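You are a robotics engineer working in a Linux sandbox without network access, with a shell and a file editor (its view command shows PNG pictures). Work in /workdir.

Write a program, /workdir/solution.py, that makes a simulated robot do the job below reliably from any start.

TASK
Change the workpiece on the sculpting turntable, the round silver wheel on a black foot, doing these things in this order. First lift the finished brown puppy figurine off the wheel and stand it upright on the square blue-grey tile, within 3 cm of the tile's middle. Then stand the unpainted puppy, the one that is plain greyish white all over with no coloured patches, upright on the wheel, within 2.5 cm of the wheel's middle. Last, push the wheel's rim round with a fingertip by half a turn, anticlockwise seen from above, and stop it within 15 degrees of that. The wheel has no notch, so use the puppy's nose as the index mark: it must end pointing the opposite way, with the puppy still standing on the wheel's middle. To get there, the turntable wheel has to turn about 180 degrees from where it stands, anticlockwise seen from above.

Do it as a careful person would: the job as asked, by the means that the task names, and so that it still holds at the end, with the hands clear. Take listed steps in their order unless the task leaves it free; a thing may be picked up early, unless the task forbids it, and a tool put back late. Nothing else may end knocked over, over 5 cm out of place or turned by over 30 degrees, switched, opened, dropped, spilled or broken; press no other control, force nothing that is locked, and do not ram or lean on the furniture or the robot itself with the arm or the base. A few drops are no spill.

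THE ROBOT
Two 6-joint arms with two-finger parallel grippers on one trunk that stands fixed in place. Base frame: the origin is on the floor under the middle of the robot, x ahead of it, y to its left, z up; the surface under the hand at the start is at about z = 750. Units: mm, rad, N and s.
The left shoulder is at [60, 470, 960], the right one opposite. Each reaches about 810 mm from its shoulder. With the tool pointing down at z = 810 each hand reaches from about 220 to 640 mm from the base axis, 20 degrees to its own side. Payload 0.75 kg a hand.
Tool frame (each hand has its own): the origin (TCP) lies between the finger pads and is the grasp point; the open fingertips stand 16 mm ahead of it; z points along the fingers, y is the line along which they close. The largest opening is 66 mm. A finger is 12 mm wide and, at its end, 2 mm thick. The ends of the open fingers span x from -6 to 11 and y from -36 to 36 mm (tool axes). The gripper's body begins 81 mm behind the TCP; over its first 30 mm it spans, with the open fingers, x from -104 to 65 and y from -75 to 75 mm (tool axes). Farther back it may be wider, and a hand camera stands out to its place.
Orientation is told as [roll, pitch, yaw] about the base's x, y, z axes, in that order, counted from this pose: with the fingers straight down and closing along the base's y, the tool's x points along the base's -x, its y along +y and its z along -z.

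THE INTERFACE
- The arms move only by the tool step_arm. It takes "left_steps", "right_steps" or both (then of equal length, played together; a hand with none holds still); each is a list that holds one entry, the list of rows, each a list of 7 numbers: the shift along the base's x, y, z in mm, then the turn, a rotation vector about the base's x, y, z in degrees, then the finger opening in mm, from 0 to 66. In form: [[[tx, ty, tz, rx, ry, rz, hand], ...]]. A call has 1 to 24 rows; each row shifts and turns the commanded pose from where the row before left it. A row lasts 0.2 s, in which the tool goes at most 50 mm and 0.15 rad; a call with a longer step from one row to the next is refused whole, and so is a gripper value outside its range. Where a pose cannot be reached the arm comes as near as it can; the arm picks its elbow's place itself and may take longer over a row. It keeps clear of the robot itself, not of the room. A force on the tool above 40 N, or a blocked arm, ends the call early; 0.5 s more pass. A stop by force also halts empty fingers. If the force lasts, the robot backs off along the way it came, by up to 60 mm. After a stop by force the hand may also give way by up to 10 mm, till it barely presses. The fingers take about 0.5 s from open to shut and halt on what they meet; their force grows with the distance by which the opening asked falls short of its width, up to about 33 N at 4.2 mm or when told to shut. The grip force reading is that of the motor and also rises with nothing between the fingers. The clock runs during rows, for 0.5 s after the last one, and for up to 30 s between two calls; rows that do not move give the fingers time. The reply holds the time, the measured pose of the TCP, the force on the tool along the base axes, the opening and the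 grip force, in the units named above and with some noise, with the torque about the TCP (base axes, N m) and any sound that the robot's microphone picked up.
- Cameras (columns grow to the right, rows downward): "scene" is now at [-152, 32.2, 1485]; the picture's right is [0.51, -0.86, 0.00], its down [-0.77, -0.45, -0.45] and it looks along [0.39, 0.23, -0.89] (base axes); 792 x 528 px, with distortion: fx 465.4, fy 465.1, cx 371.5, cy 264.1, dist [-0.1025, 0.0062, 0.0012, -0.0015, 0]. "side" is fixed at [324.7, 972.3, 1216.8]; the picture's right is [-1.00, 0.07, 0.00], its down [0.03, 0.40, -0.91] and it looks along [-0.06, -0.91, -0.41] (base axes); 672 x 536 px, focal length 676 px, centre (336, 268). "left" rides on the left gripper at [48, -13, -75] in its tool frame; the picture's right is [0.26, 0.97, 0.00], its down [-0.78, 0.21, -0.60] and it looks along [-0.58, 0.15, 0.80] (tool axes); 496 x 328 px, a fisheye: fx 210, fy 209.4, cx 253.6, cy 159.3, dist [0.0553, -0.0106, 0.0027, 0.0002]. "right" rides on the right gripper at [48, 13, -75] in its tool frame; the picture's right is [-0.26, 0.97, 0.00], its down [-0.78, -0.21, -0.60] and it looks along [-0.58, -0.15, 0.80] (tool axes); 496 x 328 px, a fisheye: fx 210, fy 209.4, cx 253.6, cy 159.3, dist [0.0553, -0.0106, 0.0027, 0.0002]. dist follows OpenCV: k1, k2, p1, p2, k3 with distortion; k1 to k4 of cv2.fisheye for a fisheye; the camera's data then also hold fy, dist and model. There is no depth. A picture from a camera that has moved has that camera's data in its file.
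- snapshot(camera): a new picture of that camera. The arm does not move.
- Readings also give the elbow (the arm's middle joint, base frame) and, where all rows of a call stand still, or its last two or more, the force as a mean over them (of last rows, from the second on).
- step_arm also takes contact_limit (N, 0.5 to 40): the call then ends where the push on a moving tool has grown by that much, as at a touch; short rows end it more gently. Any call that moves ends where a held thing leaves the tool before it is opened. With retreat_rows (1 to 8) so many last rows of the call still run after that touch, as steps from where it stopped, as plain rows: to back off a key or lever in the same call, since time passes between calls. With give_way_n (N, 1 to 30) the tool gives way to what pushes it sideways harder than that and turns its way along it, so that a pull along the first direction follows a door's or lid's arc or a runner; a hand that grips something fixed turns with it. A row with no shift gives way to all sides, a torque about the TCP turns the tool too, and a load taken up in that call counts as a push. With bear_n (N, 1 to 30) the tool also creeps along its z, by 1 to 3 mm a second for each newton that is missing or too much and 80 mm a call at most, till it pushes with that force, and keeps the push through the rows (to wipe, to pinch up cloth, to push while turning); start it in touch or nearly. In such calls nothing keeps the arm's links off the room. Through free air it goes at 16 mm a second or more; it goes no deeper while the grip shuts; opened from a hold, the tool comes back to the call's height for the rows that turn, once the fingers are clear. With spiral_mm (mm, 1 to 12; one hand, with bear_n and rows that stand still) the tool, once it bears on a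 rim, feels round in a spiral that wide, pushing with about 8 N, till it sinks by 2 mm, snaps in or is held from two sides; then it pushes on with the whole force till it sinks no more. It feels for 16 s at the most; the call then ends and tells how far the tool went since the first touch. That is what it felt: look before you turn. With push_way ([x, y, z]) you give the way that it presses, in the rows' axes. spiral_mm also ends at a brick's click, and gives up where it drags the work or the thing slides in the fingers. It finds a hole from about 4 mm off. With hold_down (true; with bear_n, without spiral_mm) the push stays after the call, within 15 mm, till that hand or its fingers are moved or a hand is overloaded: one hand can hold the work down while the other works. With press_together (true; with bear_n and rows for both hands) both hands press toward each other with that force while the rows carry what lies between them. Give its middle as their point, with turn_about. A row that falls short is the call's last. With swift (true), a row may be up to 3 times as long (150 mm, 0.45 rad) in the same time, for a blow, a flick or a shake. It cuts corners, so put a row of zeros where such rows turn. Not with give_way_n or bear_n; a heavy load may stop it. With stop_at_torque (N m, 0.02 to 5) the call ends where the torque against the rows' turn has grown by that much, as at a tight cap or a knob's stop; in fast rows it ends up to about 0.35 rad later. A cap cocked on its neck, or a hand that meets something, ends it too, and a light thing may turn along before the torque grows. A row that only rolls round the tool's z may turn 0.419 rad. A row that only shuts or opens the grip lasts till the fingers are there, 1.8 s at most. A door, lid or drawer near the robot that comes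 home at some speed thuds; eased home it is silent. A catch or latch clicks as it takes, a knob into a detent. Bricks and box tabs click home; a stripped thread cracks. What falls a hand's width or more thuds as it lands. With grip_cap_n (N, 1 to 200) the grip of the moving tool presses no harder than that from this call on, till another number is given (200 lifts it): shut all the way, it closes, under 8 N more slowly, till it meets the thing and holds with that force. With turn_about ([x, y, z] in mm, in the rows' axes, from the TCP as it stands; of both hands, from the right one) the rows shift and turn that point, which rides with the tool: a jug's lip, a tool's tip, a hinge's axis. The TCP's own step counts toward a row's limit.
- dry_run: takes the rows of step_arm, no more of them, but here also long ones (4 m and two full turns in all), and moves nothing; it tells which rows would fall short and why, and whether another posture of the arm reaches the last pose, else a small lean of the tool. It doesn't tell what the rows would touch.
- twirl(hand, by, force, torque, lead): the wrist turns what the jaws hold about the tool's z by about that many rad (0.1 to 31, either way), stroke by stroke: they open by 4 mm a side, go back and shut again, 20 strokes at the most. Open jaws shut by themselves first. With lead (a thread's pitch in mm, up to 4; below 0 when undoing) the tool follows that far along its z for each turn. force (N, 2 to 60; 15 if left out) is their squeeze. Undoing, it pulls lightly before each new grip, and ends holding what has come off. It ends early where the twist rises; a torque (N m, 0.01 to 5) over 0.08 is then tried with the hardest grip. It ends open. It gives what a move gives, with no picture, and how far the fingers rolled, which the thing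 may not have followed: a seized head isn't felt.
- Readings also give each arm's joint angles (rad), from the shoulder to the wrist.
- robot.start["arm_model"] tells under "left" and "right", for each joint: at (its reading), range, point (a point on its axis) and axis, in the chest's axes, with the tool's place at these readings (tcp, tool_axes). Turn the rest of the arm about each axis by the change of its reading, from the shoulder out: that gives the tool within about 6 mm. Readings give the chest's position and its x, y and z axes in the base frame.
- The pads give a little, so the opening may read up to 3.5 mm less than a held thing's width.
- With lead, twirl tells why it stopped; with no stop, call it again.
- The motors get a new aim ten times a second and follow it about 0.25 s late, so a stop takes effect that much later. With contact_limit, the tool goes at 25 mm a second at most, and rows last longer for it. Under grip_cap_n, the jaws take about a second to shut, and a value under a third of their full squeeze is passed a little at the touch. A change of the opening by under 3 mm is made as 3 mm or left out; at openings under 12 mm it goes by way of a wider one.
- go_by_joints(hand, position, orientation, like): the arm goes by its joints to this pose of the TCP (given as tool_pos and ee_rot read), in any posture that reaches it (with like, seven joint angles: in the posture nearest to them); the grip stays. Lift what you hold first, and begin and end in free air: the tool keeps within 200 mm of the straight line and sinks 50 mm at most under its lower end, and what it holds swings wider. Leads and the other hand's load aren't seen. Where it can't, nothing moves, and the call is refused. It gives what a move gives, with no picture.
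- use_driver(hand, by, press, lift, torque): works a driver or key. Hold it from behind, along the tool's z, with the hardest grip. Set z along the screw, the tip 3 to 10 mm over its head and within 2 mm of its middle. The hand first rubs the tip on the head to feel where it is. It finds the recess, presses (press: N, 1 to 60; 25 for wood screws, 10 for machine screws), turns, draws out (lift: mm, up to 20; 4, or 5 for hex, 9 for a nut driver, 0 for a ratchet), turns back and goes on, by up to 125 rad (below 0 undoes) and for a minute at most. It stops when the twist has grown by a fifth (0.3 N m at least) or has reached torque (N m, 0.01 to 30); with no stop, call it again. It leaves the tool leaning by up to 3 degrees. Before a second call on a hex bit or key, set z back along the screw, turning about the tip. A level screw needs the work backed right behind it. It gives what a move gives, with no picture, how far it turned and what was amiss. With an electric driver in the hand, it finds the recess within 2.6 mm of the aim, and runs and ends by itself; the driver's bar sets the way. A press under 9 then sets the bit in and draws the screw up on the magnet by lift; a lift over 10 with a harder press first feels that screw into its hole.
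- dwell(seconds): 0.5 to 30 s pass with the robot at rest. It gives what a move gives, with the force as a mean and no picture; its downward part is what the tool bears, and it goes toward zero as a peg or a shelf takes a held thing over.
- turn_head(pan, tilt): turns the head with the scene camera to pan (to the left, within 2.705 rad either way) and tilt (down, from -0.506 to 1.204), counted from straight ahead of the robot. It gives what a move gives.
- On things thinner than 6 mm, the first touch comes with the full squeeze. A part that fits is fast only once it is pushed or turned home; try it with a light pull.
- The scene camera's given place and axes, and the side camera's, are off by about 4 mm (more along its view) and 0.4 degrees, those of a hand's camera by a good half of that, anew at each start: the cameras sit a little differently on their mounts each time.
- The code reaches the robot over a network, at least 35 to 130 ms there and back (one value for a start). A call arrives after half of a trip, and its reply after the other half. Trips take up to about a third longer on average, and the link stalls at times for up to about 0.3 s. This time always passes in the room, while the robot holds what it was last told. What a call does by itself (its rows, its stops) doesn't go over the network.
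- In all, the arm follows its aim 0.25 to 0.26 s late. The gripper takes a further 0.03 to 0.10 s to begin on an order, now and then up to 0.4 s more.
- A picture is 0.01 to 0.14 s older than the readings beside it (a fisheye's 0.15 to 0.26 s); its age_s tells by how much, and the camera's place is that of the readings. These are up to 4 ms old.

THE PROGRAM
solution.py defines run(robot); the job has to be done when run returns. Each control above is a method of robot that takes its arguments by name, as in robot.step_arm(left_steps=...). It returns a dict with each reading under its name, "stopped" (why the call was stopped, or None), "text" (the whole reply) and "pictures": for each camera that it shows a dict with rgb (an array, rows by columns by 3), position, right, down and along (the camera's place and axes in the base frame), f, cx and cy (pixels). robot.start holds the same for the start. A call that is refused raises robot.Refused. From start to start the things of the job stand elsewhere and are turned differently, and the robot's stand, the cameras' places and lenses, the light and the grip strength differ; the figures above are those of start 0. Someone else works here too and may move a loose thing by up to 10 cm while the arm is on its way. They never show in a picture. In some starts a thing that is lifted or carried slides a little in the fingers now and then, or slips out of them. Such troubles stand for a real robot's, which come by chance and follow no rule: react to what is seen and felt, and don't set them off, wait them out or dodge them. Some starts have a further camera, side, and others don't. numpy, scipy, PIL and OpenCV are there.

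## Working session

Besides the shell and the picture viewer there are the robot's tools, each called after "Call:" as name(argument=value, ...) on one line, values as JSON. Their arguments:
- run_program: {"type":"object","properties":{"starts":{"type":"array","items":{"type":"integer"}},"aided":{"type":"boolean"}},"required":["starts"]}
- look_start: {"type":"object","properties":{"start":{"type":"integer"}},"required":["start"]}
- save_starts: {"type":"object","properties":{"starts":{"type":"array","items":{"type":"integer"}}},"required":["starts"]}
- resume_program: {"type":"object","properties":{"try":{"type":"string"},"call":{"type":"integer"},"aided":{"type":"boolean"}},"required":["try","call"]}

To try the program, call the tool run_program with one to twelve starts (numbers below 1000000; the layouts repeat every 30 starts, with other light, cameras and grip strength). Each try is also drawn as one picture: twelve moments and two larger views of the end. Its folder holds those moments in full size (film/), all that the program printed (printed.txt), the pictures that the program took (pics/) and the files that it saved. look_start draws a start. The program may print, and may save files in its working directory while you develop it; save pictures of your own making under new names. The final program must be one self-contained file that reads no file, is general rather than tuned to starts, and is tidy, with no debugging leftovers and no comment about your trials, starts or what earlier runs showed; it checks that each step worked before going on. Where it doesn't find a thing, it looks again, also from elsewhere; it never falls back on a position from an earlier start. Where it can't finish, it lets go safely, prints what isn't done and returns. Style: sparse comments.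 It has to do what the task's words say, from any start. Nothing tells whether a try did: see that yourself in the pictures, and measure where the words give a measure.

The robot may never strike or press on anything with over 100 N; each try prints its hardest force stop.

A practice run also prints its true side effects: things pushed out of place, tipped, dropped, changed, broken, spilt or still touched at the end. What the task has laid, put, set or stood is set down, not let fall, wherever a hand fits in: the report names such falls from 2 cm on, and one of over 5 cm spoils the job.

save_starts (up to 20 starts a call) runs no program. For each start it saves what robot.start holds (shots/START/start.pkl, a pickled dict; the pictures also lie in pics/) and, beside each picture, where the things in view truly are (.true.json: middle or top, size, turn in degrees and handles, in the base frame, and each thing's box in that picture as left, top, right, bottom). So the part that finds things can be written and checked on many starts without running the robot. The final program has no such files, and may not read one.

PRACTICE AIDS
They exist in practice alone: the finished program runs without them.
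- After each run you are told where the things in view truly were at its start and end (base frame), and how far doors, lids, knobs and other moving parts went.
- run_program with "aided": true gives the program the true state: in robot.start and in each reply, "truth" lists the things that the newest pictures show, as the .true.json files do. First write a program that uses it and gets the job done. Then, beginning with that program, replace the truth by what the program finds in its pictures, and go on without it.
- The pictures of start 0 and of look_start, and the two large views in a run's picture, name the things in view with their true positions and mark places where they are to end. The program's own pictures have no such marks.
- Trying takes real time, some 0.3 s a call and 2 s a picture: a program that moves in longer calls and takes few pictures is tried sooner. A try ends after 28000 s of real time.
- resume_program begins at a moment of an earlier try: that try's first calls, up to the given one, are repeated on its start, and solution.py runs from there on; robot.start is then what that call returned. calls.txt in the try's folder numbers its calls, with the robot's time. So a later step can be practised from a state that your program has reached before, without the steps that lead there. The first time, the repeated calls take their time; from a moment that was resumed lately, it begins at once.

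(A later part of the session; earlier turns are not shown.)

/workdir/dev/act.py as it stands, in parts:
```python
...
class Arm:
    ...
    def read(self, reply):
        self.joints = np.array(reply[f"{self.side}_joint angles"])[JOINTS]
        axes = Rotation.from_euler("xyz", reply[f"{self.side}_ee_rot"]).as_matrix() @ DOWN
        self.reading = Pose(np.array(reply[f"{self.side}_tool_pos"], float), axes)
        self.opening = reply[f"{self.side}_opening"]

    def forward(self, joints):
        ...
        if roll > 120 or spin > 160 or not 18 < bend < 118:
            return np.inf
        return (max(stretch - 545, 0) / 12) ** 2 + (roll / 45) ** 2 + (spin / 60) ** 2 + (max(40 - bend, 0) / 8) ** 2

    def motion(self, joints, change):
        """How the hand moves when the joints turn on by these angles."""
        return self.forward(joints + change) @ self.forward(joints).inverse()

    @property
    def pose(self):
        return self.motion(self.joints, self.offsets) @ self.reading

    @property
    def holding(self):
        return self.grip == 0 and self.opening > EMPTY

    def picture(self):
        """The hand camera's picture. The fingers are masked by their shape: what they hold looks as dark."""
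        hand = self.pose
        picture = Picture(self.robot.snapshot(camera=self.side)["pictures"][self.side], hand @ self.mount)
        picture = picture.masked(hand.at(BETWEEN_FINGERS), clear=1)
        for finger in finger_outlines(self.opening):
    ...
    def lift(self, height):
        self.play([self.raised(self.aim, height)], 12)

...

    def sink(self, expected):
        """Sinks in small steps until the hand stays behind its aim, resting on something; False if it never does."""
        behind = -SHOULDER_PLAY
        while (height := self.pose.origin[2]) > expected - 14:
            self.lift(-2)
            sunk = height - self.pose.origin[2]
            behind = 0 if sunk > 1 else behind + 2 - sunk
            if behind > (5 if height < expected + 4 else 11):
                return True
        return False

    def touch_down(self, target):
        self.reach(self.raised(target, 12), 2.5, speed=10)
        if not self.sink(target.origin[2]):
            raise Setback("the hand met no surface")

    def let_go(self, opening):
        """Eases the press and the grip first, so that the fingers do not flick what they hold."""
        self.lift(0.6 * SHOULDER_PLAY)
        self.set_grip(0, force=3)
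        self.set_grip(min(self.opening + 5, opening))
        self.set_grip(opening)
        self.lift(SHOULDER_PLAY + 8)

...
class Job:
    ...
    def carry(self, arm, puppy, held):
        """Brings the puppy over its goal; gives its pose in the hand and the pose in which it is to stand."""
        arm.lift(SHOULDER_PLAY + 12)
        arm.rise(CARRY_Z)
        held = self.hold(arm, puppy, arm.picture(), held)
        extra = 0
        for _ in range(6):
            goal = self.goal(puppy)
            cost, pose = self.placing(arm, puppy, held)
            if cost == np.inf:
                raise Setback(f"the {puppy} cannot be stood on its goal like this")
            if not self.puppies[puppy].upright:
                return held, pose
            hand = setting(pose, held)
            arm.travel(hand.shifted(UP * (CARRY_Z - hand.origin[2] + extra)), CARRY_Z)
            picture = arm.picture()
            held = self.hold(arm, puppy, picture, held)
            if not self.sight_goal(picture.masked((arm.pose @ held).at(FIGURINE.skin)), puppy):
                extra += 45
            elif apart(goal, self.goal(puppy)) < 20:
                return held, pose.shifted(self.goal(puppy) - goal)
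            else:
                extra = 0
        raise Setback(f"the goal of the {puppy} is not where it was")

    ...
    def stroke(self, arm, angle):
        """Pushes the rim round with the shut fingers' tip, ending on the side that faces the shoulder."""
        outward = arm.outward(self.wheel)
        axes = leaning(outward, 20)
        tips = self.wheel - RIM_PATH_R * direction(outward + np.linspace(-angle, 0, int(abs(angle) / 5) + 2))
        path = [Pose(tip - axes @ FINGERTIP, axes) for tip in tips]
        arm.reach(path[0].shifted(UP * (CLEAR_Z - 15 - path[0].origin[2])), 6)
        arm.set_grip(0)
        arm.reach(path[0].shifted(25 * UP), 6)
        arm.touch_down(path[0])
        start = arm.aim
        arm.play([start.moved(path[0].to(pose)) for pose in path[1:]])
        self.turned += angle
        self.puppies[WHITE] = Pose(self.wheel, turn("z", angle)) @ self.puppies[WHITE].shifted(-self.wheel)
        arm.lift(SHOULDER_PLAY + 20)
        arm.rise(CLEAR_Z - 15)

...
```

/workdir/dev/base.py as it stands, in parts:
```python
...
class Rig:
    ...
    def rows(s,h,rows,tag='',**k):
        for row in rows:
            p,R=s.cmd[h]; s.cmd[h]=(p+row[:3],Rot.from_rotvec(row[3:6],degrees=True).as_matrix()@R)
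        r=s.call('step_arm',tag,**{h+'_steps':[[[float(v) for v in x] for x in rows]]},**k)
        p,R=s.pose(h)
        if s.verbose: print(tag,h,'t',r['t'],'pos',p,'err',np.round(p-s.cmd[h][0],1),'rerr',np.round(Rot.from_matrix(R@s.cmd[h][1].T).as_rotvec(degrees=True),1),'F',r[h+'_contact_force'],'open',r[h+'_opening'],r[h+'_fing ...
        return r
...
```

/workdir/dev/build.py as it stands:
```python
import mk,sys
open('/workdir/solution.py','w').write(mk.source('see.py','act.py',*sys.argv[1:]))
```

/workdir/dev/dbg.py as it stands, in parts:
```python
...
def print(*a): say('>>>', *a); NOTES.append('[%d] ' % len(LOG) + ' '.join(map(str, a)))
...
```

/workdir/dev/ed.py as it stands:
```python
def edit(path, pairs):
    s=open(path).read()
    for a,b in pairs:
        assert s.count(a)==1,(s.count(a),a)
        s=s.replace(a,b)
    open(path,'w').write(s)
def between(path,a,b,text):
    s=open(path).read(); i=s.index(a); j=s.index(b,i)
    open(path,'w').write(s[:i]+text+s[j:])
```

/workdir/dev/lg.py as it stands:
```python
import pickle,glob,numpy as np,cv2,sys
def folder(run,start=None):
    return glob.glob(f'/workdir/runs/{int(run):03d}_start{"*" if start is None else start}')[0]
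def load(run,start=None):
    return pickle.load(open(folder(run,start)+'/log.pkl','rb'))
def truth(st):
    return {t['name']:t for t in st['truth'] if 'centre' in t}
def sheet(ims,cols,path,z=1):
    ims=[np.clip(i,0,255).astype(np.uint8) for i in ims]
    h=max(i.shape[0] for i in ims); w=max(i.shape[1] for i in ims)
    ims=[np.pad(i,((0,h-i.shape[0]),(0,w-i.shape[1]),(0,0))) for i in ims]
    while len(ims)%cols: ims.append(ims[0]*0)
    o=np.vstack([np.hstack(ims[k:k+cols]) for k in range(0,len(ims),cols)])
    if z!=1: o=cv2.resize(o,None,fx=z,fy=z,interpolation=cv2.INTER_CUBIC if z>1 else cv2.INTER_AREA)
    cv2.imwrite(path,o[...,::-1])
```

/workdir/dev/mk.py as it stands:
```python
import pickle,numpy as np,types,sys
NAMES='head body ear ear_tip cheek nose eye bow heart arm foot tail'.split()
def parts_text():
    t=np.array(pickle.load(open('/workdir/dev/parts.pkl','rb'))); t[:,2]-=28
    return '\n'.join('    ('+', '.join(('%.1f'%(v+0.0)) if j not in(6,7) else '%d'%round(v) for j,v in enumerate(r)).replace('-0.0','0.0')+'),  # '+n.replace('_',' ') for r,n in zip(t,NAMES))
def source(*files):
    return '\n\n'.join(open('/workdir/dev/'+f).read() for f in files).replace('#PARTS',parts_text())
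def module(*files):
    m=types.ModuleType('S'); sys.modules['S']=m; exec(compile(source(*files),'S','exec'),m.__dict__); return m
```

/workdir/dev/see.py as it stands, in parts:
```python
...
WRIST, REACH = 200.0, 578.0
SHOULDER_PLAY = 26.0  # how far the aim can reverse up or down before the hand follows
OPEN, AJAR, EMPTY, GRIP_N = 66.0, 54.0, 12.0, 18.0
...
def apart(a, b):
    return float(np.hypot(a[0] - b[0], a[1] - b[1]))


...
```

```bash
cd /workdir/dev; grep -h "touch" ../runs/021_start{44,138,65}/debug.txt | cut -c1-200; grep -h touch ../runs/017_start{30,40}/debug.txt | head -7| cut -c1-200; cat > t36.py <<'E'
import lg,sys,numpy as np
np.set_printoptions(precision=1,suppress=True,linewidth=220)
def show(run,s,a,b):
    st,L=lg.load(run,s); prev=None
    for i in range(a,b):
        n,_,k,r=L[i-1]
        if n!='step_arm': continue
        side=[x for x in k if x.endswith('_steps')][0][:-6]; rows=np.array(k[side+'_steps'][0])
        q=np.degrees(r[side+'_joint angles'])[[0,1,3,4,5,6]]; p=np.array(r[side+'_tool_pos'])
        tr=[t for t in r.get('truth',[]) if 'puppy' in t['name']]
        if prev: print(i,'cmd',rows[:,:3].sum(0),'dp',p-prev[1],'dq*10',10*(q-prev[0]),'F',np.array(r[side+'_contact_force']),'T',np.array(r[side+'_ft_torque'])*10)
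        prev=q,p
for a in sys.argv[1:]:
    print(a); show(*map(int,a.split(':')))
E
python t36.py 21:65:99:114
```

```text
[55] touch [ 3.8 -3.3] z [11.7  9.7  7.6  6.   3.   1.6 -1.1 -1.6 -2.5 -3.7 -4.4 -5.9 -6.9 -7.  -7.1 -7.2] Fz [15.2 16.3 24.3 26.7 32.2] spin 5.3
[118] touch [-1.1 -1.2] z [14.4 14.7 14.3 14.5 14.6 13.7 13.7 10.3 10.4 11.3 12.1 12.2 12. ] Fz [-1.2 -1.7  1.4 -1.3  3.9] spin 5.3
[143] touch [-0.1 -0.8] z [12.1 10.3  7.2  6.2  3.7  2.7  2.2  2.2  2.2] Fz [3.9 6.1 6.6 9.6 9. ] spin 5.0
[161] touch [-1.3  1.3] z [11.2  8.1  6.8  4.2  2.7  2.3  2.3  2.2] Fz [3.3 5.  5.7 6.6 9.4] spin 62.0
[179] touch [0.1 0.3] z [13.2 11.3  8.9  4.8  3.   1.9  1.9  1.9  2.1] Fz [5.9 5.3 6.1 9.5 8.4] spin 121.4
[54] touch [ 0.1 -0.6] z [12.8 10.1  7.7  5.6  3.   2.3  0.6  0.6  0.5  0.5] Fz [ 5.7  5.6  9.1 11.   9.8] spin 0.9
[123] touch [0. 2.] z [ 1.1  0.7 11.   9.1  9.1  9.3  9.3  9.5  9.1  7.7  8.   8.1  8.   7.9  7.7  7.6] Fz [ 0.6 -0.1  2.7  1.8  0.7] spin 0.9
[149] touch [-1.4  1.3] z [11.8 10.4  7.3  6.2  4.2  2.4  2.4  2.4  2.4] Fz [ 3.6  7.4  9.1  9.  10.6] spin 0.2
[168] touch [-0.4  1.2] z [11.   8.8  6.   5.2  2.4  2.4  2.4  2.4] Fz [ 5.2  5.6  7.6  6.4 10. ] spin 59.9
[187] touch [-1.  1.] z [12.3 10.1  6.7  5.2  2.3  2.3  2.4  2.3] Fz [6.6 4.5 8.8 8.5 7.9] spin 120.4
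[73] touch [0.7 0.8] z [10.7  9.2  6.3  2.2  2.2  2.2  2.2] Fz [5.1 3.4 4.9 4.4 7.2] spin -0.0
[112] touch [-0.2  1.5] z [13.3 12.1 11.6 10.4 10.6 10.7 10.7 10.5 10.4  9.6] Fz [-2.5  1.2  1.6  1.3  0.8] spin -0.0
[135] touch [ 0.2 -1.8] z [12.   9.5  6.8  5.5  2.9  2.2  2.2  2.1] Fz [5.1 6.1 5.2 6.9 9.7] spin -0.6
[154] touch [ 0.1 -0.4] z [12.9 10.4  6.4  4.8  2.4  2.4  2.4  2.3] Fz [5.1 4.1 5.6 7.7 8.8] spin 59.1
[173] touch [-0.3 -0.2] z [11.8 10.1  7.7  6.   2.7  2.3  2.3  2.1] Fz [ 4.7  2.6  6.8  6.2 10.2] spin 117.7
[58] touch [ 0.6 -1.5] z [10.9  9.2  5.9  4.9  2.4  1.7 -0.9 -1.9 -2.9 -4.2 -4.5 -5.1 -7.6 -7.7 -7.7 -7.8] Fz [20.6 20.2 25.2 31.6 36.2] spin 1.0
[123] touch [ 1.7 -0.2] z [13.9 11.3  7.8  5.8  4.6  2.4  1.6  0.2  0.1 -0.  -0.1] Fz [ 2.2  3.2  7.4  3.4 10. ] spin 0.8
[147] touch [ 0.7 -0.6] z [12.7  9.   7.4  5.2  2.7  2.4  2.2  2.2] Fz [5.1 4.2 5.1 5.1 8.8] spin 0.5
[164] touch [-0.9  0.8] z [11.4  9.1  5.6  5.3  2.2  2.2  2.2  2.2] Fz [6.7 3.9 6.9 6.4 9.6] spin 60.3
[182] touch [-0.7  0.4] z [13.1 10.9  8.1  4.5  3.4  2.1  2.1  1.7  1.7] Fz [ 5.4  4.9  7.  10.2  9.3] spin 119.7
[55] touch [1.4 0.3] z [11.5  9.   8.1  5.3  3.2  2.2 -0.9 -2.5 -2.7 -2.8 -3.3] Fz [ 4.4  6.9 15.7 17.3 20.9] spin -1.2
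[116] touch [-0.8 -2.1] z [10.6  8.6  8.2  4.7  4.6  4.5  4.5  4.5  4.3  4.3] Fz [2.3 4.5 7.8 6.3 8.9] spin -0.9
21:65:99:114
101 cmd [ 2.7 -1.5 16.4] dp [ 3.6  1.1 17. ] dq*10 [ -4.  -18.9   1.1   4.6   2.3  -1.1] F [11.1 16.6 -5.3] T [ 2.4 -3.4 -0.4]
103 cmd [  1.   -0.5 -10.1] dp [ 0.6 -2.2 -8.9] dq*10 [ -0.6  -2.3  25.8   1.1 -37.2  -1.1] F [12.6 16.6 -3.9] T [-3.2  1.9  0.6]
104 cmd [-0.2 -0.3 -2. ] dp [ 0.4 -0.9 -1.2] dq*10 [-1.1 -1.1  3.4  0.  -4.  -0.6] F [11.4 15.9 -3.6] T [-3.6  1.8  0.4]
105 cmd [-0.3 -0.3 -2. ] dp [-0.1 -0.1 -0.5] dq*10 [ 0.   0.   1.7  0.  -4.   0. ] F [10.4 15.  -2.2] T [-3.6  2.   0.5]
106 cmd [-0.3 -0.3 -2. ] dp [-1.  -1.1 -1.2] dq*10 [0.  0.  2.3 0.  2.3 0. ] F [-0.5  0.8 -4.5] T [ 2.9 -3.   0. ]
107 cmd [-0.3 -0.3 -2. ] dp [0.  0.1 0.2] dq*10 [0.  0.  0.  1.1 0.  0. ] F [ 3.   2.3 -1.5] T [-2.   0.7  0.6]
108 cmd [-0.3 -0.3 -2. ] dp [0.3 0.6 0.1] dq*10 [ 0.  -0.6  0.6  1.1 -2.9  0. ] F [ 1.4  2.2 -2.5] T [ 1.7 -2.5 -0.2]
109 cmd [-0.3 -0.3 -2. ] dp [-0.1  0.   0. ] dq*10 [ 0.   0.   0.   0.   0.  -1.1] F [6.1 9.  1.2] T [-3.2  2.2  0.5]
110 cmd [-0.3 -0.3 -2. ] dp [ 0.3 -0.2 -0.2] dq*10 [ 0.   0.   1.1 -1.1 -1.1  0. ] F [4.6 5.3 1.6] T [-0.8  1.9  0.2]
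111 cmd [-0.3 -0.4 -2. ] dp [-0.4  0.1 -0.1] dq*10 [ 0.   0.   0.   1.1  0.  -1.1] F [2.4 3.6 1.3] T [ 0.3 -1.5 -0.2]
112 cmd [-0.3 -0.4 -2. ] dp [-0.3 -0.6 -0.8] dq*10 [0.  0.  0.  0.  1.7 0. ] F [-4.5 -6.6  0.8] T [ 2.8 -1.6 -0.3]
113 cmd [ 2.1  2.7 15.6] dp [-0.6 -1.1  0.4] dq*10 [-1.1  0.   0.   0.   2.3  0. ] F [ 2.3  2.  -6.8] T [ 2.4 -1.6 -0.5]
```

```bash
cd /workdir/dev; cat > t37.py <<'E'
import lg,sys,glob,re,pickle,numpy as np
np.set_printoptions(precision=1,suppress=True,linewidth=250)
D=[]
for d in sorted(glob.glob('/workdir/runs/01[4-7]*')+glob.glob('/workdir/runs/02*')):
    try: st,L=pickle.load(open(d+'/log.pkl','rb'))
    except: continue
    txt=open(d+'/debug.txt').read()
    for m in re.finditer(r'\[(\d+)\] touch \[[^\]]*\] z \[([^\]]*)\]',txt):
        e=int(m[1]); z=np.array(m[2].split(),float); C=L[e-len(z)-1:e]
        if any(c[0]!='step_arm' for c in C[1:]): continue
        side=[x for x in C[1][2] if x.endswith('_steps')][0][:-6]
        if side+'_joint angles' not in C[0][3]: continue
        q=np.array([c[3][side+'_joint angles'] for c in C]); p=np.array([c[3][side+'_tool_pos'] for c in C])
        R=np.hypot(p[-1,0]-60,abs(p[-1,1])*0+p[-1,1]-(470 if side=='left' else -470))
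        cmd=np.array([np.array(c[2][side+'_steps'][0])[:,2].sum() for c in C[1:]])
        D.append(dict(n=d[-11:]+':%d'%e,z=z,sh=np.diff(q[:,1])*R,cmd=cmd,F=np.array([c[3][side+'_contact_force'][2] for c in C[1:]]),o=C[-1][3][side+'_opening'],R=R))
pickle.dump(D,open('sinks.pkl','wb')); print(len(D))
for s in D:
    if s['z'][-1]>4.4 or s['z'][-1]<-3 or s['F'].max()>17:
        print(s['n'],'open',s['o'],'R %.0f'%s['R'],'cmd',s['cmd'][:3]); [print('   ',k,s[k]) for k in ('z','sh','F')]
E
python t37.py
```

```text
105
```

```bash
cd /workdir/dev; sed -i "s/        if side+'_joint angles' not in C\[0\]\[3\]: continue/        C[0]=[c for c in L[:e-len(z)] if side+'_joint angles' in c[3]][-1]/" t37.py; python t37.py
```

```text
187
014_start11:56 open 24.8 R 273 cmd [-10.1  -2.   -2. ]
    z [12.7 10.   8.   5.   3.6  0.7 -0.2 -0.3 -0.5 -1.2]
    sh [7.9 2.5 1.4 3.  1.4 3.  0.8 0.  0.5 0.8]
    F [ 7.1  4.1  6.9  6.5  4.   3.9  9.4 12.3 18.7 22.2]
014_start14:51 open 24.0 R 286 cmd [-9.9 -2.  -2. ]
    z [12.2 10.8  9.   6.   5.2  3.   0.6 -0.5 -0.6 -0.8 -1.6 -2.1]
    sh [8.  0.9 1.4 2.6 0.9 2.  2.6 1.4 0.  0.  1.1 0.6]
    F [ 6.   6.9  6.4  3.8  6.8  3.3  5.3  9.9 11.5 15.7 18.3 21.4]
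015_start11:153 open 39.7 R 282 cmd [-8.8 -2.  -2. ]
    z [13.1 12.3  9.4  7.2  5.4  4.5  2.5  1.   0.3  0.2  0.1]
    sh [9.3 0.6 2.8 2.  2.  1.1 2.  1.4 0.6 0.6 0. ]
    F [ 7.5 10.4  6.9  8.2  4.8  7.6  6.6  5.5  8.4 15.4 19.2]
015_start11:221 open 37.3 R 264 cmd [-9.7 -0.2 -1.9]
    z [ 12.2  11.7  10.7   8.8   7.1   5.    2.3   1.8   0.5  -0.1  -0.2  -0.6  -3.1  -9.6  -9.8 -12.1 -14.7]
    sh [3.7 0.3 1.1 1.8 1.3 1.3 2.9 0.3 1.8 1.6 0.  1.3 1.8 6.1 0.  2.1 3.2]
    F [ 4.6  5.   5.5  5.8  4.9  5.6  3.4  5.1  9.7 12.7 15.  17.6 18.1  8.1 11.3 11.8  9.3]
016_start41:70 open 24.7 R 276 cmd [-9. -2. -2.]
    z [11.8 10.1  7.8  5.   3.8  1.4  0.4  0.3  0.2 -0.1]
    sh [5.8 1.9 1.9 2.5 1.4 1.9 1.4 0.  0.6 0.6]
    F [ 6.2  6.9  4.1  4.3  6.4  5.4 10.2 13.7 19.8 24.6]
016_start41:188 open 24.5 R 605 cmd [-10.6  -5.6  -2. ]
    z [17.3 11.6  7.6  6.9  6.6  6.6  6.6  6.6  6.6  6.5]
    sh [0.6 0.  3.6 0.6 0.  0.  1.2 0.  0.  1.2]
    F [ 4.8  4.3  4.6  4.5  6.6  8.2  9.9  9.9 10.2 11.9]
016_start49:435 open 30.4 R 522 cmd [-14.4   4.1   4. ]
    z [ 7.3  7.5  7.5  7.9  9.6 10.6 11.7 12.1 12.6 12.1 12.5 13.  13.  10.4  8.   7.   6.9  6.8  6.8  6.8  6.7  6.7]
    sh [-63.7 -12.   -1.6   0.   -2.1   0.    0.    0.    0.    0.    0.    0.    0.    2.6   3.1   1.6   0.    1.    0.    1.    0.5   2.1]
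    F [ -6.3 -10.3  -8.6 -10.5  -8.9  -4.7  -4.2  -2.5  -0.3  -1.    2.8   4.8   5.7   5.    6.6   7.3   7.2   6.8  10.4  12.6  13.2  13.6]
016_start49:494 open 24.6 R 607 cmd [-10.2  -1.9  -1.9]
    z [9.6 6.9 5.4 5.2 5.2 5.1 5.1 5.  5. ]
    sh [38.2  4.2  1.8  0.   1.2  1.8  1.2  0.   0. ]
    F [4.8 5.8 5.6 5.4 6.2 7.2 7.6 7.7 7.8]
017_start30:58 open 23.3 R 256 cmd [-9.7 -2.  -2. ]
    z [10.9  9.2  5.9  4.9  2.4  1.7 -0.9 -1.9 -2.9 -4.2 -4.5 -5.1 -7.6 -7.7 -7.7 -7.8]
    sh [10.5  1.8  3.1  0.8  2.8  0.5  2.6  1.3  1.   1.3  0.8  0.5  2.3  0.5  0.   0. ]
    F [ 6.8  6.2  5.5  6.   4.6  4.9  4.4 11.4 16.3 15.7 18.2 20.6 20.2 25.2 31.6 36.2]
017_start37:54 open 24.0 R 317 cmd [-10.6   0.   -2. ]
    z [11.2 10.2  7.8  7.4  4.9  2.6  1.2 -0.8 -1.9 -1.9 -2.3 -2.3]
    sh [11.7  1.   2.9  0.   2.9  1.9  1.9  2.2  0.3  0.6  0.6  0.6]
    F [ 5.5  3.6  3.7  4.6  4.8  3.4  3.1  2.4  4.9  9.5 11.6 18.8]
017_start40:55 open 24.4 R 283 cmd [-10.8  -2.   -2. ]
    z [11.5  9.   8.1  5.3  3.2  2.2 -0.9 -2.5 -2.7 -2.8 -3.3]
    sh [10.5  2.   0.8  2.5  2.   0.8  3.1  2.   0.   0.   0.8]
    F [ 7.   4.5  6.4  4.1  6.6  5.3  4.4  6.9 15.7 17.3 20.9]
21_start138:123 open 24.9 R 630 cmd [-8.7 11.2 11.4]
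    z [ 1.1  0.7 11.   9.1  9.1  9.3  9.3  9.5  9.1  7.7  8.   8.1  8.   7.9  7.7  7.6]
    sh [ -3.8   0.  -13.9   0.   -1.3   0.    0.   -1.3   0.    0.    0.    0.    0.   -0.6   0.6   0. ]
    F [ 1.7 -5.7 -5.8 -4.8 -5.9 -3.8 -4.4 -2.8 -0.4 -2.6 -1.8  0.6 -0.1  2.7  1.8  0.7]
021_start44:55 open 22.8 R 281 cmd [-11.3  -2.   -2. ]
    z [11.7  9.7  7.6  6.   3.   1.6 -1.1 -1.6 -2.5 -3.7 -4.4 -5.9 -6.9 -7.  -7.1 -7.2]
    sh [8.4 0.8 2.  1.4 3.1 0.8 3.1 0.6 0.8 1.1 0.8 1.4 1.7 0.  0.3 0. ]
    F [ 6.3  7.4  3.6  6.6  3.5  7.4  3.8 11.5 12.7 14.9 17.3 15.2 16.3 24.3 26.7 32.2]
021_start44:118 open 24.7 R 609 cmd [-11.9  -2.   -2. ]
    z [14.4 14.7 14.3 14.5 14.6 13.7 13.7 10.3 10.4 11.3 12.1 12.2 12. ]
    sh [-1.2  0.  -1.2  0.   0.   0.   0.   0.   0.   0.   0.   0.   0. ]
    F [-2.1 -5.1 -1.8 -3.1  0.6 -2.4  1.3 -2.3 -1.2 -1.7  1.4 -1.3  3.9]
021_start65:112 open 24.5 R 523 cmd [-10.1  -2.   -2. ]
    z [13.3 12.1 11.6 10.4 10.6 10.7 10.7 10.5 10.4  9.6]
    sh [-2.1 -1.   0.   0.   0.  -0.5  0.   0.   0.   0. ]
    F [-3.9 -3.6 -2.2 -4.5 -1.5 -2.5  1.2  1.6  1.3  0.8]
```

```bash
cd /workdir/dev; cat > t38.py <<'E'
import glob,re,pickle,numpy as np
for d in sorted(glob.glob('/workdir/runs/017*')+glob.glob('/workdir/runs/02*')):
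    st,L=pickle.load(open(d+'/log.pkl','rb')); txt=open(d+'/debug.txt').read(); line=[]
    for m in re.finditer(r'\[(\d+)\] picked',txt):
        e=int(m[1]); a,b=L[e-1],L[e]; side=[x for x in b[2] if x.endswith('_steps')][0][:-6]
        p=np.array(a[3][side+'_tool_pos']); R=np.hypot(p[0]-60,p[1]-(470 if side=='left' else -470))
        dq=a[3][side+'_joint angles'][1]-b[3][side+'_joint angles'][1]
        line.append('%s R %d play %.0fmm %.3f'%(side[0],R,38-dq*R,38/R-dq))
    print(d[-3:],*line,sep=' | ')
E
python t38.py
```

```text
t30 | l R 521 play 26mm 0.050 | r R 370 play 13mm 0.035
t31 | l R 636 play 30mm 0.047 | r R 381 play 11mm 0.030
t32 | l R 612 play 7mm 0.011 | r R 449 play 13mm 0.029
t33 | l R 582 play 27mm 0.046 | r R 437 play 14mm 0.033
t34
t35 | l R 608 play 31mm 0.050 | r R 293 play 8mm 0.026
t36 | l R 564 play 14mm 0.024 | r R 334 play 12mm 0.034
t37 | l R 522 play 20mm 0.038 | r R 374 play 13mm 0.034
t38 | l R 607 play 27mm 0.045 | r R 337 play 9mm 0.027
t39 | l R 637 play 30mm 0.048 | r R 442 play 16mm 0.037
t40 | l R 520 play 22mm 0.043 | r R 411 play 10mm 0.025
t42 | l R 566 play 22mm 0.039 | r R 419 play 10mm 0.023
103 | r R 492 play 16mm 0.033 | r R 391 play 16mm 0.040
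129 | l R 636 play 11mm 0.017 | r R 441 play 16mm 0.037
138 | l R 555 play 26mm 0.047 | r R 437 play 19mm 0.043
t34 | l R 565 play 26mm 0.046 | r R 351 play 13mm 0.036 | r R 538 play 21mm 0.040
t44 | l R 522 play 22mm 0.042 | r R 419 play 15mm 0.037
t45 | l R 498 play 23mm 0.045 | r R 398 play 14mm 0.035
t46 | l R 560 play 23mm 0.042 | r R 414 play 14mm 0.033
t47 | l R 561 play 28mm 0.050 | r R 416 play 16mm 0.039
t61 | r R 556 play 24mm 0.042 | r R 382 play 15mm 0.038
t65 | r R 533 play 19mm 0.035 | r R 293 play 10mm 0.033
t69 | l R 637 play 25mm 0.040 | r R 444 play 12mm 0.027
t78 | l R 553 play 23mm 0.041 | r R 436 play 17mm 0.038 | l R 541 play 24mm 0.045
```

```bash
cd /workdir/dev; python - <<'E'
from ed import *
edit('see.py',[('SHOULDER_PLAY = 26.0  # how far the aim can reverse up or down before the hand follows','SHOULDER_PLAY = 0.05  # how far friction lets the aim reverse before the shoulder follows')])
between('act.py','    def sink(','    def touch_down(','''    def sink(self, expected):
        """Sinks in small steps until the hand stays behind its aim, resting on something; False if it never does."""
        behind = -1.5 * self.slack
        while (height := self.pose.origin[2]) > expected - 14:
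            shoulder = self.joints[1]
            self.lift(-2)
            sunk = height - self.pose.origin[2]
            behind = 0 if sunk > 1 and self.joints[1] > shoulder + 0.0015 else behind + 2 - sunk
            if behind > (5 if height < expected + 4 else 11) or (height < expected and self.borne > 16):
                return True
        return False

''')
edit('act.py',[('self.lift(0.6 * SHOULDER_PLAY)','self.lift(0.6 * self.slack)'),('self.lift(SHOULDER_PLAY + 8)','self.lift(self.slack + 12)'),
('arm.lift(SHOULDER_PLAY + 12)','arm.lift(arm.slack + 15)'),('arm.lift(SHOULDER_PLAY + 20)','arm.lift(arm.slack + 20)'),
('''        self.opening = reply[f"{self.side}_opening"]
''','''        self.opening, self.borne = reply[f"{self.side}_opening"], reply[f"{self.side}_contact_force"][2]
'''),
('''    @property
    def holding(self):''','''    @property
    def slack(self):
        return SHOULDER_PLAY * apart(self.reading.origin, self.shoulder)

    @property
    def holding(self):''')])
E
grep -n "SHOULDER_PLAY\|slack" see.py act.py; python t36.py 21:138:103:112; python - <<'E'
import pickle,numpy as np
D=pickle.load(open('/workdir/dev/sinks.pkl','rb'))
# replay the new rule on the logged descents: would it have fired, and where
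n=0
for s in D:
    k=max(i for i,c in enumerate(s['cmd']) if abs(c+2)>0.35) if any(abs(s['cmd']+2)>.35) else 0
    b=-0.075*s['R']; fired=None
    for i in range(k+1,len(s['z'])):
        sunk=s['z'][i-1]-s['z'][i]; b=0 if sunk>1 and s['sh'][i]/s['R']>0.0015 else b+2-sunk
        if b>(5 if s['z'][i-1]<4 else 11) or (s['z'][i-1]<0 and s['F'][i]>16): fired=i;break
    if fired!=len(s['z'])-1: print(s['n'],fired,len(s['z'])-1,round(b,1),s['z'][fired or -1])
E
```

```text
see.py:37:SHOULDER_PLAY = 0.05  # how far friction lets the aim reverse before the shoulder follows
act.py:98:    def slack(self):
act.py:99:        return SHOULDER_PLAY * apart(self.reading.origin, self.shoulder)
act.py:198:        behind = -1.5 * self.slack
act.py:215:        self.lift(0.6 * self.slack)
act.py:219:        self.lift(self.slack + 12)
act.py:540:        arm.lift(arm.slack + 15)
act.py:594:        arm.lift(arm.slack + 20)
21:138:103:112
105 cmd [-0.9  1.5 -9.4] dp [-2.  -0.1 -7.4] dq*10 [-12.6   6.9  -1.1  48.1   1.1 -22.9] F [-7.1 -8.5  3. ] T [-4.4  2.1 -0.1]
106 cmd [ 0.5  1.2 -3.1] dp [ 0.6  0.7 -5.3] dq*10 [ 0.   8.  -6.9  0.6  0.   0. ] F [-17.3 -24.6   0. ] T [-2.5  0.9  0.2]
108 cmd [ 2.   3.7 -8.7] dp [  1.5   4.3 -20.2] dq*10 [ -1.1  -3.4  52.7  12.  -81.9   0. ] F [15.4 22.6  1.7] T [-5.2  2.9  0.1]
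109 cmd [-0.7 -0.1 11.2] dp [-0.9 -0.7 -0.4] dq*10 [ -2.9   0.    1.1  12.    0.6 -18.3] F [16.  22.4 -5.7] T [ 2.6 -3.7 -0.2]
110 cmd [ 0.   0.5 11.4] dp [-0.1  0.  10.3] dq*10 [  0.  -12.6   6.3   0.    2.3  -0.6] F [18.6 24.7 -5.8] T [ 1.7  0.  -0.6]
111 cmd [-0.2 -0.3 -2. ] dp [-0.7 -1.5 -1.9] dq*10 [ 0.   0.   4.6 -0.6 -1.1  0. ] F [20.3 27.3 -4.8] T [-3.3  3.7  0.2]
014_start11:56 8 9 4.8 -0.5
014_start11:142 7 8 6.1 2.2
014_start14:51 10 11 4.9 -1.6
/014_start3:162 7 8 6.1 2.2
015_start11:221 11 16 4.9 -0.6
017_start30:58 8 15 2.0 -2.9
017_start31:159 7 8 5.1 3.0
017_start33:123 11 13 5.5 0.8
017_start40:55 9 10 3.7 -2.8
21_start138:123 None 15 -24.6 7.6
021_start44:55 10 15 1.3 -4.4
021_start44:118 None 12 -24.1 12.0
021_start65:112 None 9 -24.9 9.6
```

```bash
cd /workdir/dev; cat drop.py; cat sm.py; python build.py dbg.py drop.py
```

```text
# deliberate drops, for practice only
RNG = np.random.default_rng(); DROPS = {BROWN: 1, WHITE: 1}; NOW = {'p': None, 'dropped': None}; CHEAT = True
_carry = Job.carry
def carry(j, arm, puppy, *a):
    NOW['p'] = puppy
    try: return _carry(j, arm, puppy, *a)
    finally: NOW['p'] = None
Job.carry = carry
_play = Arm.play
def play(s, aims, speed=25.0, **o):
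    p = NOW['p']
    if p and DROPS[p] and len(aims) > 2:
        DROPS[p] -= 1; n = int(RNG.integers(1, len(aims) + 1))
        _play(s, aims[:n], speed, **o)
        s.grip = s.opening + 9; _play(s, [s.aim]); s.grip = 0.0; _play(s, [s.aim]); _play(s, [s.aim])
        say('DROP', p[0], 'at', s.pose.origin, tp(p)['centre'], tp(p)['tilt']); NOW['dropped'] = p
        raise Setback('dropped')
    return _play(s, aims, speed, **o)
Arm.play = play
import sys,glob,re,lg,numpy as np,ev
for f in sorted(glob.glob(f'/workdir/runs/{int(sys.argv[1]):03d}_*')):
    s=int(f.split('start')[1]); t=open(f+'/debug.txt').read()
    g=lambda pat:[float(x) for x in re.findall(pat,t)]
    mn=lambda v:'%.2f'%min(v) if v else '-'
    print(s,'miss',g(r'miss ([\d.]+)'),'refit b',mn([x for x in g(r'track \d+ b m ([\d.]+)') if x>.35]),'u',mn([x for x in g(r'track \d+ u m ([\d.]+)') if x>.3]),'hold b',mn(g(r'hold b m ([\d.]+)')),'u',mn(g(r'hold u m ([\d.]+)')),
      'touch',[float(z.split()[-1]) for z in re.findall(r' z \[([^\]]*)\]',t)],'strokes',re.findall(r'stroke ([-\d.]+) spin ([-\d.]+)',t),t.strip().split('\n')[-1])
    for e in ev.events(sys.argv[1],s): print('    ',e[:150])
    for l in t.split('\n'):
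        if '>>>' in l and 'Done' not in l: print('    ',l[:150])
```

Call:
run_program(starts=[60,62,63,64,66,67], aided=true)

```text
start 60: the program ran to its end; ended at 365 s after 226 calls; force stops 0; side effects: none; picture: runs/022_start60/film.png
truly, at the start (base frame, mm): brown puppy figurine middle [368.0, 50.0, 817.0], turned 90.0 degrees; grey work tile middle [293.0, 374.0, 753.0], turned 52.0 degrees; unpainted puppy figurine middle [276.0, -108.0, 776.0], turned -67.0 degrees; sculpting turntable top [370.0, 50.0, 791.0], turned 90.0 degrees; turntable wheel middle [370.0, 50.0, 786.0], turned to 0.0 degrees (shut 0.0, open 360.0); steel tool cup middle [470.0, 405.0, 795.0], turned 90.0 degrees; crumpled tissue middle [582.0, 376.0, 760.0]; sculpting turntable middle [370.0, 50.0, 765.0], turned 90.0 degrees; black saucepan middle [705.0, 179.0, 817.0], turned -36.0 degrees; white tile middle [638.0, 222.0, 755.0], turned 93.0 degrees; white clay disc middle [598.0, 433.0, 754.0]; peach clay ball middle [562.0, 510.0, 765.0]; small wire coil middle [564.0, 508.0, 755.0], turned 90.0 degrees; orange plastic scraper middle [691.0, 368.0, 759.0], turned -167.0 degrees; clay berry pot middle [563.0, -28.0, 775.0], turned 170.0 degrees; clay pebble pot middle [569.0, -84.0, 775.0], turned 130.0 degrees
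truly, at the end (base frame, mm): brown puppy figurine middle [291.0, 374.0, 782.0], turned 166.0 degrees; grey work tile middle [293.0, 374.0, 753.0], turned 52.0 degrees; unpainted puppy figurine middle [372.0, 49.0, 817.0], turned 66.0 degrees; sculpting turntable top [370.0, 50.0, 791.0], turned -89.0 degrees; turntable wheel middle [370.0, 50.0, 786.0], turned to 180.9 degrees (shut 0.0, open 360.0); steel tool cup middle [470.0, 405.0, 795.0], turned 90.0 degrees; peach clay ball middle [562.0, 510.0, 765.0]; small wire coil middle [564.0, 508.0, 755.0], turned 90.0 degrees; crumpled tissue middle [582.0, 376.0, 760.0]; patterned mug middle [470.0, 663.0, 797.0], turned 150.0 degrees; white clay disc middle [598.0, 433.0, 754.0]; short pink modelling tool middle [644.0, 512.0, 754.0], turned 96.0 degrees; yellow paint dish middle [645.0, -310.0, 756.0], turned 90.0 degrees; long-nose pliers handle middle [624.0, 593.0, 755.0], turned to -0.0 degrees (shut 0.0, open 14.0); clay flower pot middle [575.0, -140.0, 775.0], turned 90.0 degrees; white tile middle [638.0, 222.0, 755.0], turned 93.0 degrees
truly, parts that move: turntable wheel turns from 0 (shut) to 360 (open) degrees: 0 at the start, -0.3 to 180.9 on the way, 180.9 at the end; long-nose pliers handle turns from 0 (shut) to 14 (open) degrees: -0 at the start, -0 to -0 on the way, -0 at the end
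[41] Looking again: dropped
[122] Looking again: dropped
[226] Done.

start 62: the program ran to its end; ended at 698 s after 369 calls; force stops 0; side effects: none; picture: runs/022_start62/film.png
truly, at the start (base frame, mm): brown puppy figurine middle [368.0, -50.0, 817.0], turned 90.0 degrees; grey work tile middle [272.0, 140.0, 753.0], turned 39.0 degrees; unpainted puppy figurine middle [436.0, -236.0, 776.0], turned -170.0 degrees; sculpting turntable top [370.0, -50.0, 791.0], turned 90.0 degrees; turntable wheel middle [370.0, -50.0, 786.0], turned to 0.0 degrees (shut 0.0, open 360.0); sculpting turntable middle [370.0, -50.0, 765.0], turned 90.0 degrees; clay pebble pot middle [569.0, -184.0, 775.0], turned 130.0 degrees; clay berry pot middle [563.0, -128.0, 775.0], turned 170.0 degrees; clay flower pot middle [575.0, -240.0, 775.0], turned 90.0 degrees; checked drying tray middle [560.0, -140.0, 754.0], turned 90.0 degrees; steel tool cup middle [470.0, 305.0, 795.0], turned 90.0 degrees; pink paint dish middle [645.0, -335.0, 756.0], turned 90.0 degrees
truly, at the end (base frame, mm): brown puppy figurine middle [270.0, 143.0, 782.0], turned -119.0 degrees; grey work tile middle [271.0, 141.0, 753.0], turned 40.0 degrees; unpainted puppy figurine middle [368.0, -49.0, 817.0], turned -178.0 degrees; sculpting turntable top [370.0, -50.0, 791.0], turned -119.0 degrees; turntable wheel middle [370.0, -50.0, 786.0], turned to 150.8 degrees (shut 0.0, open 360.0); steel tool cup middle [470.0, 305.0, 795.0], turned 90.0 degrees; patterned mug middle [470.0, 564.0, 797.0], turned 150.0 degrees; peach clay ball middle [562.0, 411.0, 765.0]; small wire coil middle [564.0, 408.0, 755.0], turned 90.0 degrees; yellow clay punch middle [572.0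, 478.0, 763.0], turned 90.0 degrees; red clay punch middle [577.0, 466.0, 763.0], turned 90.0 degrees; small clear box middle [575.0, 472.0, 759.0], turned 125.0 degrees; white clay disc middle [598.0, 333.0, 754.0]; crumpled tissue middle [582.0, 276.0, 760.0]; long-nose pliers handle middle [624.0, 494.0, 755.0], turned to -0.0 degrees (shut 0.0, open 14.0); clay flower pot middle [575.0, -240.0, 775.0], turned 90.0 degrees
truly, parts that move: turntable wheel turns from 0 (shut) to 360 (open) degrees: 0 at the start, -27.8 to 150.8 on the way, 150.8 at the end; long-nose pliers handle turns from 0 (shut) to 14 (open) degrees: -0 at the start, -0 to -0 on the way, -0 at the end
[45] Looking again: dropped
[122] Looking again: the brown puppy is not where it was
[206] Looking again: dropped
[369] Done.

start 63: the program ran to its end; ended at 126 s after 57 calls; force stops 0; side effects: brown puppy tipped; brown puppy was dropped, not set down; brown puppy figurine was let fall 8 cm into its place; picture: runs/022_start63/film.png
truly, at the start (base frame, mm): brown puppy figurine middle [418.0, 50.0, 817.0], turned 90.0 degrees; grey work tile middle [408.0, 230.0, 753.0], turned -163.0 degrees; unpainted puppy figurine middle [383.0, -182.0, 776.0], turned -125.0 degrees; sculpting turntable top [420.0, 50.0, 791.0], turned 90.0 degrees; turntable wheel middle [420.0, 50.0, 786.0], turned to 0.0 degrees (shut 0.0, open 360.0); sculpting turntable middle [420.0, 50.0, 765.0], turned 90.0 degrees; steel tool cup middle [520.0, 405.0, 795.0], turned 90.0 degrees; clay pebble pot middle [619.0, -84.0, 775.0], turned 130.0 degrees; clay berry pot middle [613.0, -28.0, 775.0], turned 170.0 degrees; clay flower pot middle [625.0, -140.0, 775.0], turned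 90.0 degrees; checked drying tray middle [610.0, -40.0, 754.0], turned 90.0 degrees; black saucepan middle [755.0, 179.0, 817.0], turned -36.0 degrees; white tile middle [688.0, 222.0, 755.0], turned 93.0 degrees; crumpled tissue middle [632.0, 376.0, 760.0]; white clay disc middle [648.0, 433.0, 754.0]
truly, at the end (base frame, mm): brown puppy figurine middle [302.0, 116.0, 765.0], turned -152.0 degrees; grey work tile middle [408.0, 230.0, 753.0], turned -163.0 degrees; unpainted puppy figurine middle [383.0, -182.0, 776.0], turned -125.0 degrees; sculpting turntable top [420.0, 50.0, 791.0], turned 89.0 degrees; turntable wheel middle [420.0, 50.0, 786.0], turned to -0.6 degrees (shut 0.0, open 360.0); steel tool cup middle [520.0, 405.0, 795.0], turned 90.0 degrees; patterned mug middle [520.0, 663.0, 797.0], turned 150.0 degrees; peach clay ball middle [612.0, 510.0, 765.0]; small wire coil middle [614.0, 508.0, 755.0], turned 90.0 degrees; crumpled tissue middle [632.0, 376.0, 760.0]; white clay disc middle [648.0, 433.0, 754.0]; red clay punch middle [628.0, 566.0, 763.0], turned 90.0 degrees; yellow clay punch middle [623.0, 578.0, 763.0], turned 90.0 degrees; small clear box middle [625.0, 572.0, 759.0], turned 125.0 degrees; short pink modelling tool middle [694.0, 512.0, 754.0], turned 96.0 degrees; sculpting turntable middle [420.0, 50.0, 765.0], turned 90.0 degrees
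truly, parts that move: turntable wheel turns from 0 (shut) to 360 (open) degrees: 0 at the start, -1 to 0 on the way, -0.6 at the end
[40] Looking again: dropped
[57] Stopped, as no hand can take the brown puppy from where it is. Not done: stand the brown puppy on the tile; stand the unpainted puppy on the wheel; push the wheel round by half a turn.

start 64: the program ran to its end; ended at 795 s after 369 calls; force stops 0; side effects: blank puppy tipped; picture: runs/022_start64/film.png
truly, at the start (base frame, mm): brown puppy figurine middle [368.0, 0.0, 817.0], turned 90.0 degrees; grey work tile middle [343.0, 162.0, 753.0], turned 159.0 degrees; unpainted puppy figurine middle [295.0, -214.0, 776.0], turned -110.0 degrees; sculpting turntable top [370.0, 0.0, 791.0], turned 90.0 degrees; turntable wheel middle [370.0, 0.0, 786.0], turned to 0.0 degrees (shut 0.0, open 360.0); sculpting turntable middle [370.0, 0.0, 765.0], turned 90.0 degrees; clay pebble pot middle [569.0, -134.0, 775.0], turned 130.0 degrees; clay berry pot middle [563.0, -78.0, 775.0], turned 170.0 degrees; clay flower pot middle [575.0, -190.0, 775.0], turned 90.0 degrees; checked drying tray middle [560.0, -90.0, 754.0], turned 90.0 degrees; steel tool cup middle [470.0, 355.0, 795.0], turned 90.0 degrees; crumpled tissue middle [582.0, 326.0, 760.0]; pink paint dish middle [645.0, -285.0, 756.0], turned 90.0 degrees; black saucepan middle [705.0, 129.0, 817.0], turned -36.0 degrees; white tile middle [638.0, 172.0, 755.0], turned 93.0 degrees
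truly, at the end (base frame, mm): brown puppy figurine middle [343.0, 161.0, 782.0], turned 151.0 degrees; grey work tile middle [343.0, 162.0, 753.0], turned 159.0 degrees; unpainted puppy figurine middle [421.0, -76.0, 765.0], turned 150.0 degrees; sculpting turntable top [367.0, 5.0, 791.0], turned 44.0 degrees; turntable wheel middle [367.0, 5.0, 786.0], turned to -45.6 degrees (shut 0.0, open 360.0); steel tool cup middle [470.0, 355.0, 795.0], turned 90.0 degrees; patterned mug middle [470.0, 613.0, 797.0], turned 150.0 degrees; peach clay ball middle [562.0, 460.0, 765.0]; small wire coil middle [564.0, 458.0, 755.0], turned 90.0 degrees; yellow clay punch middle [573.0, 528.0, 763.0], turned 90.0 degrees; red clay punch middle [578.0, 516.0, 763.0], turned 90.0 degrees; small clear box middle [575.0, 522.0, 759.0], turned 125.0 degrees; crumpled tissue middle [582.0, 326.0, 760.0]; white clay disc middle [598.0, 383.0, 754.0]; short pink modelling tool middle [644.0, 462.0, 754.0], turned 96.0 degrees; long-nose pliers handle middle [624.0, 543.0, 755.0], turned to -0.0 degrees (shut 0.0, open 14.0)
truly, parts that move: turntable wheel turns from 0 (shut) to 360 (open) degrees: 0 at the start, -50.2 to 11.1 on the way, -45.6 at the end; long-nose pliers handle turns from 0 (shut) to 14 (open) degrees: -0 at the start, -0 to -0 on the way, -0 at the end
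[26] Looking again: the brown puppy is not where it was
[48] Looking again: dropped
[196] Looking again: a pose was out of reach
[318] Looking again: dropped
[352] Looking again: stopped in row 4 (right hand): the held thing left the tool; the commanded pose is now the measured one
[369] Stopped, as no hand can take the unpainted puppy from where it is. Not done: stand the unpainted puppy on the wheel; push the wheel round by half a turn.

start 66: the program ran to its end; ended at 230 s after 105 calls; force stops 0; side effects: brown puppy tipped; brown puppy was dropped, not set down; brown puppy figurine was let fall 8 cm into its place; picture: runs/022_start66/film.png
truly, at the start (base frame, mm): brown puppy figurine middle [368.0, 0.0, 817.0], turned 90.0 degrees; grey work tile middle [272.0, 238.0, 753.0], turned 165.0 degrees; unpainted puppy figurine middle [280.0, -217.0, 776.0], turned 142.0 degrees; sculpting turntable top [370.0, 0.0, 791.0], turned 90.0 degrees; turntable wheel middle [370.0, 0.0, 786.0], turned to 0.0 degrees (shut 0.0, open 360.0); sculpting turntable middle [370.0, 0.0, 765.0], turned 90.0 degrees; clay pebble pot middle [569.0, -134.0, 775.0], turned 130.0 degrees; clay berry pot middle [563.0, -78.0, 775.0], turned 170.0 degrees; clay flower pot middle [575.0, -190.0, 775.0], turned 90.0 degrees; checked drying tray middle [560.0, -90.0, 754.0], turned 90.0 degrees; steel tool cup middle [470.0, 355.0, 795.0], turned 90.0 degrees; black saucepan middle [705.0, 129.0, 817.0], turned -36.0 degrees; white tile middle [638.0, 172.0, 755.0], turned 93.0 degrees; crumpled tissue middle [582.0, 326.0, 760.0]; pink paint dish middle [645.0, -285.0, 756.0], turned 90.0 degrees
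truly, at the end (base frame, mm): brown puppy figurine middle [199.0, 130.0, 765.0], turned 77.0 degrees; grey work tile middle [272.0, 238.0, 753.0], turned 165.0 degrees; unpainted puppy figurine middle [280.0, -217.0, 776.0], turned 142.0 degrees; sculpting turntable top [370.0, 0.0, 791.0], turned 88.0 degrees; turntable wheel middle [370.0, 0.0, 786.0], turned to -2.2 degrees (shut 0.0, open 360.0); steel tool cup middle [470.0, 355.0, 795.0], turned 90.0 degrees; patterned mug middle [470.0, 613.0, 797.0], turned 150.0 degrees; peach clay ball middle [562.0, 460.0, 765.0]; small wire coil middle [564.0, 458.0, 755.0], turned 90.0 degrees; yellow clay punch middle [573.0, 528.0, 763.0], turned 90.0 degrees; red clay punch middle [578.0, 516.0, 763.0], turned 90.0 degrees; small clear box middle [575.0, 522.0, 759.0], turned 125.0 degrees; crumpled tissue middle [582.0, 326.0, 760.0]; white clay disc middle [598.0, 383.0, 754.0]; short pink modelling tool middle [644.0, 462.0, 754.0], turned 96.0 degrees; long-nose pliers handle middle [624.0, 543.0, 755.0], turned to -0.0 degrees (shut 0.0, open 14.0)
truly, parts that move: turntable wheel turns from 0 (shut) to 360 (open) degrees: 0 at the start, -2.2 to 0 on the way, -2.2 at the end; long-nose pliers handle turns from 0 (shut) to 14 (open) degrees: -0 at the start, -0 to -0 on the way, -0 at the end
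[41] Looking again: dropped
[105] Stopped, as the brown puppy is nowhere to be seen. Not done: stand the brown puppy on the tile; stand the unpainted puppy on the wheel; push the wheel round by half a turn.

start 67: the program ran to its end; ended at 152 s after 72 calls; force stops 0; side effects: brown puppy tipped; brown puppy was dropped, not set down; brown puppy figurine was let fall 8 cm into its place; picture: runs/022_start67/film.png
truly, at the start (base frame, mm): brown puppy figurine middle [368.0, 50.0, 817.0], turned 90.0 degrees; grey work tile middle [300.0, 272.0, 753.0], turned -30.0 degrees; unpainted puppy figurine middle [289.0, -174.0, 776.0], turned 136.0 degrees; sculpting turntable top [370.0, 50.0, 791.0], turned 90.0 degrees; turntable wheel middle [370.0, 50.0, 786.0], turned to 0.0 degrees (shut 0.0, open 360.0); sculpting turntable middle [370.0, 50.0, 765.0], turned 90.0 degrees; steel tool cup middle [470.0, 405.0, 795.0], turned 90.0 degrees; clay pebble pot middle [569.0, -84.0, 775.0], turned 130.0 degrees; clay berry pot middle [563.0, -28.0, 775.0], turned 170.0 degrees; black saucepan middle [705.0, 179.0, 817.0], turned -36.0 degrees; clay flower pot middle [575.0, -140.0, 775.0], turned 90.0 degrees; white tile middle [638.0, 222.0, 755.0], turned 93.0 degrees; checked drying tray middle [560.0, -40.0, 754.0], turned 90.0 degrees; crumpled tissue middle [582.0, 376.0, 760.0]; white clay disc middle [598.0, 433.0, 754.0]; pink paint dish middle [645.0, -235.0, 756.0], turned 90.0 degrees
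truly, at the end (base frame, mm): brown puppy figurine middle [204.0, 197.0, 765.0], turned -168.0 degrees; grey work tile middle [300.0, 272.0, 753.0], turned -30.0 degrees; unpainted puppy figurine middle [289.0, -174.0, 776.0], turned 136.0 degrees; sculpting turntable top [370.0, 50.0, 791.0], turned 90.0 degrees; turntable wheel middle [370.0, 50.0, 786.0], turned to -0.0 degrees (shut 0.0, open 360.0); steel tool cup middle [470.0, 405.0, 795.0], turned 90.0 degrees; peach clay ball middle [562.0, 510.0, 765.0]; patterned mug middle [470.0, 663.0, 797.0], turned 150.0 degrees; small wire coil middle [564.0, 508.0, 755.0], turned 90.0 degrees; crumpled tissue middle [582.0, 376.0, 760.0]; white clay disc middle [598.0, 433.0, 754.0]; red clay punch middle [578.0, 566.0, 763.0], turned 90.0 degrees; yellow clay punch middle [573.0, 578.0, 763.0], turned 90.0 degrees; small clear box middle [575.0, 572.0, 759.0], turned 125.0 degrees; short pink modelling tool middle [644.0, 512.0, 754.0], turned 96.0 degrees; yellow paint dish middle [645.0, -310.0, 756.0], turned 90.0 degrees
truly, parts that move: turntable wheel turns from 0 (shut) to 360 (open) degrees: 0 at the start, 0 to 0 on the way, -0 at the end; long-nose pliers handle turns from 0 (shut) to 14 (open) degrees: -0 at the start, -0 to -0 on the way, -0 at the end
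[28] Looking again: the brown puppy is not where it was
[52] Looking again: dropped
[72] Stopped, as no hand can take the brown puppy from where it is. Not done: stand the brown puppy on the tile; stand the unpainted puppy on the wheel; push the wheel round by half a turn.
```

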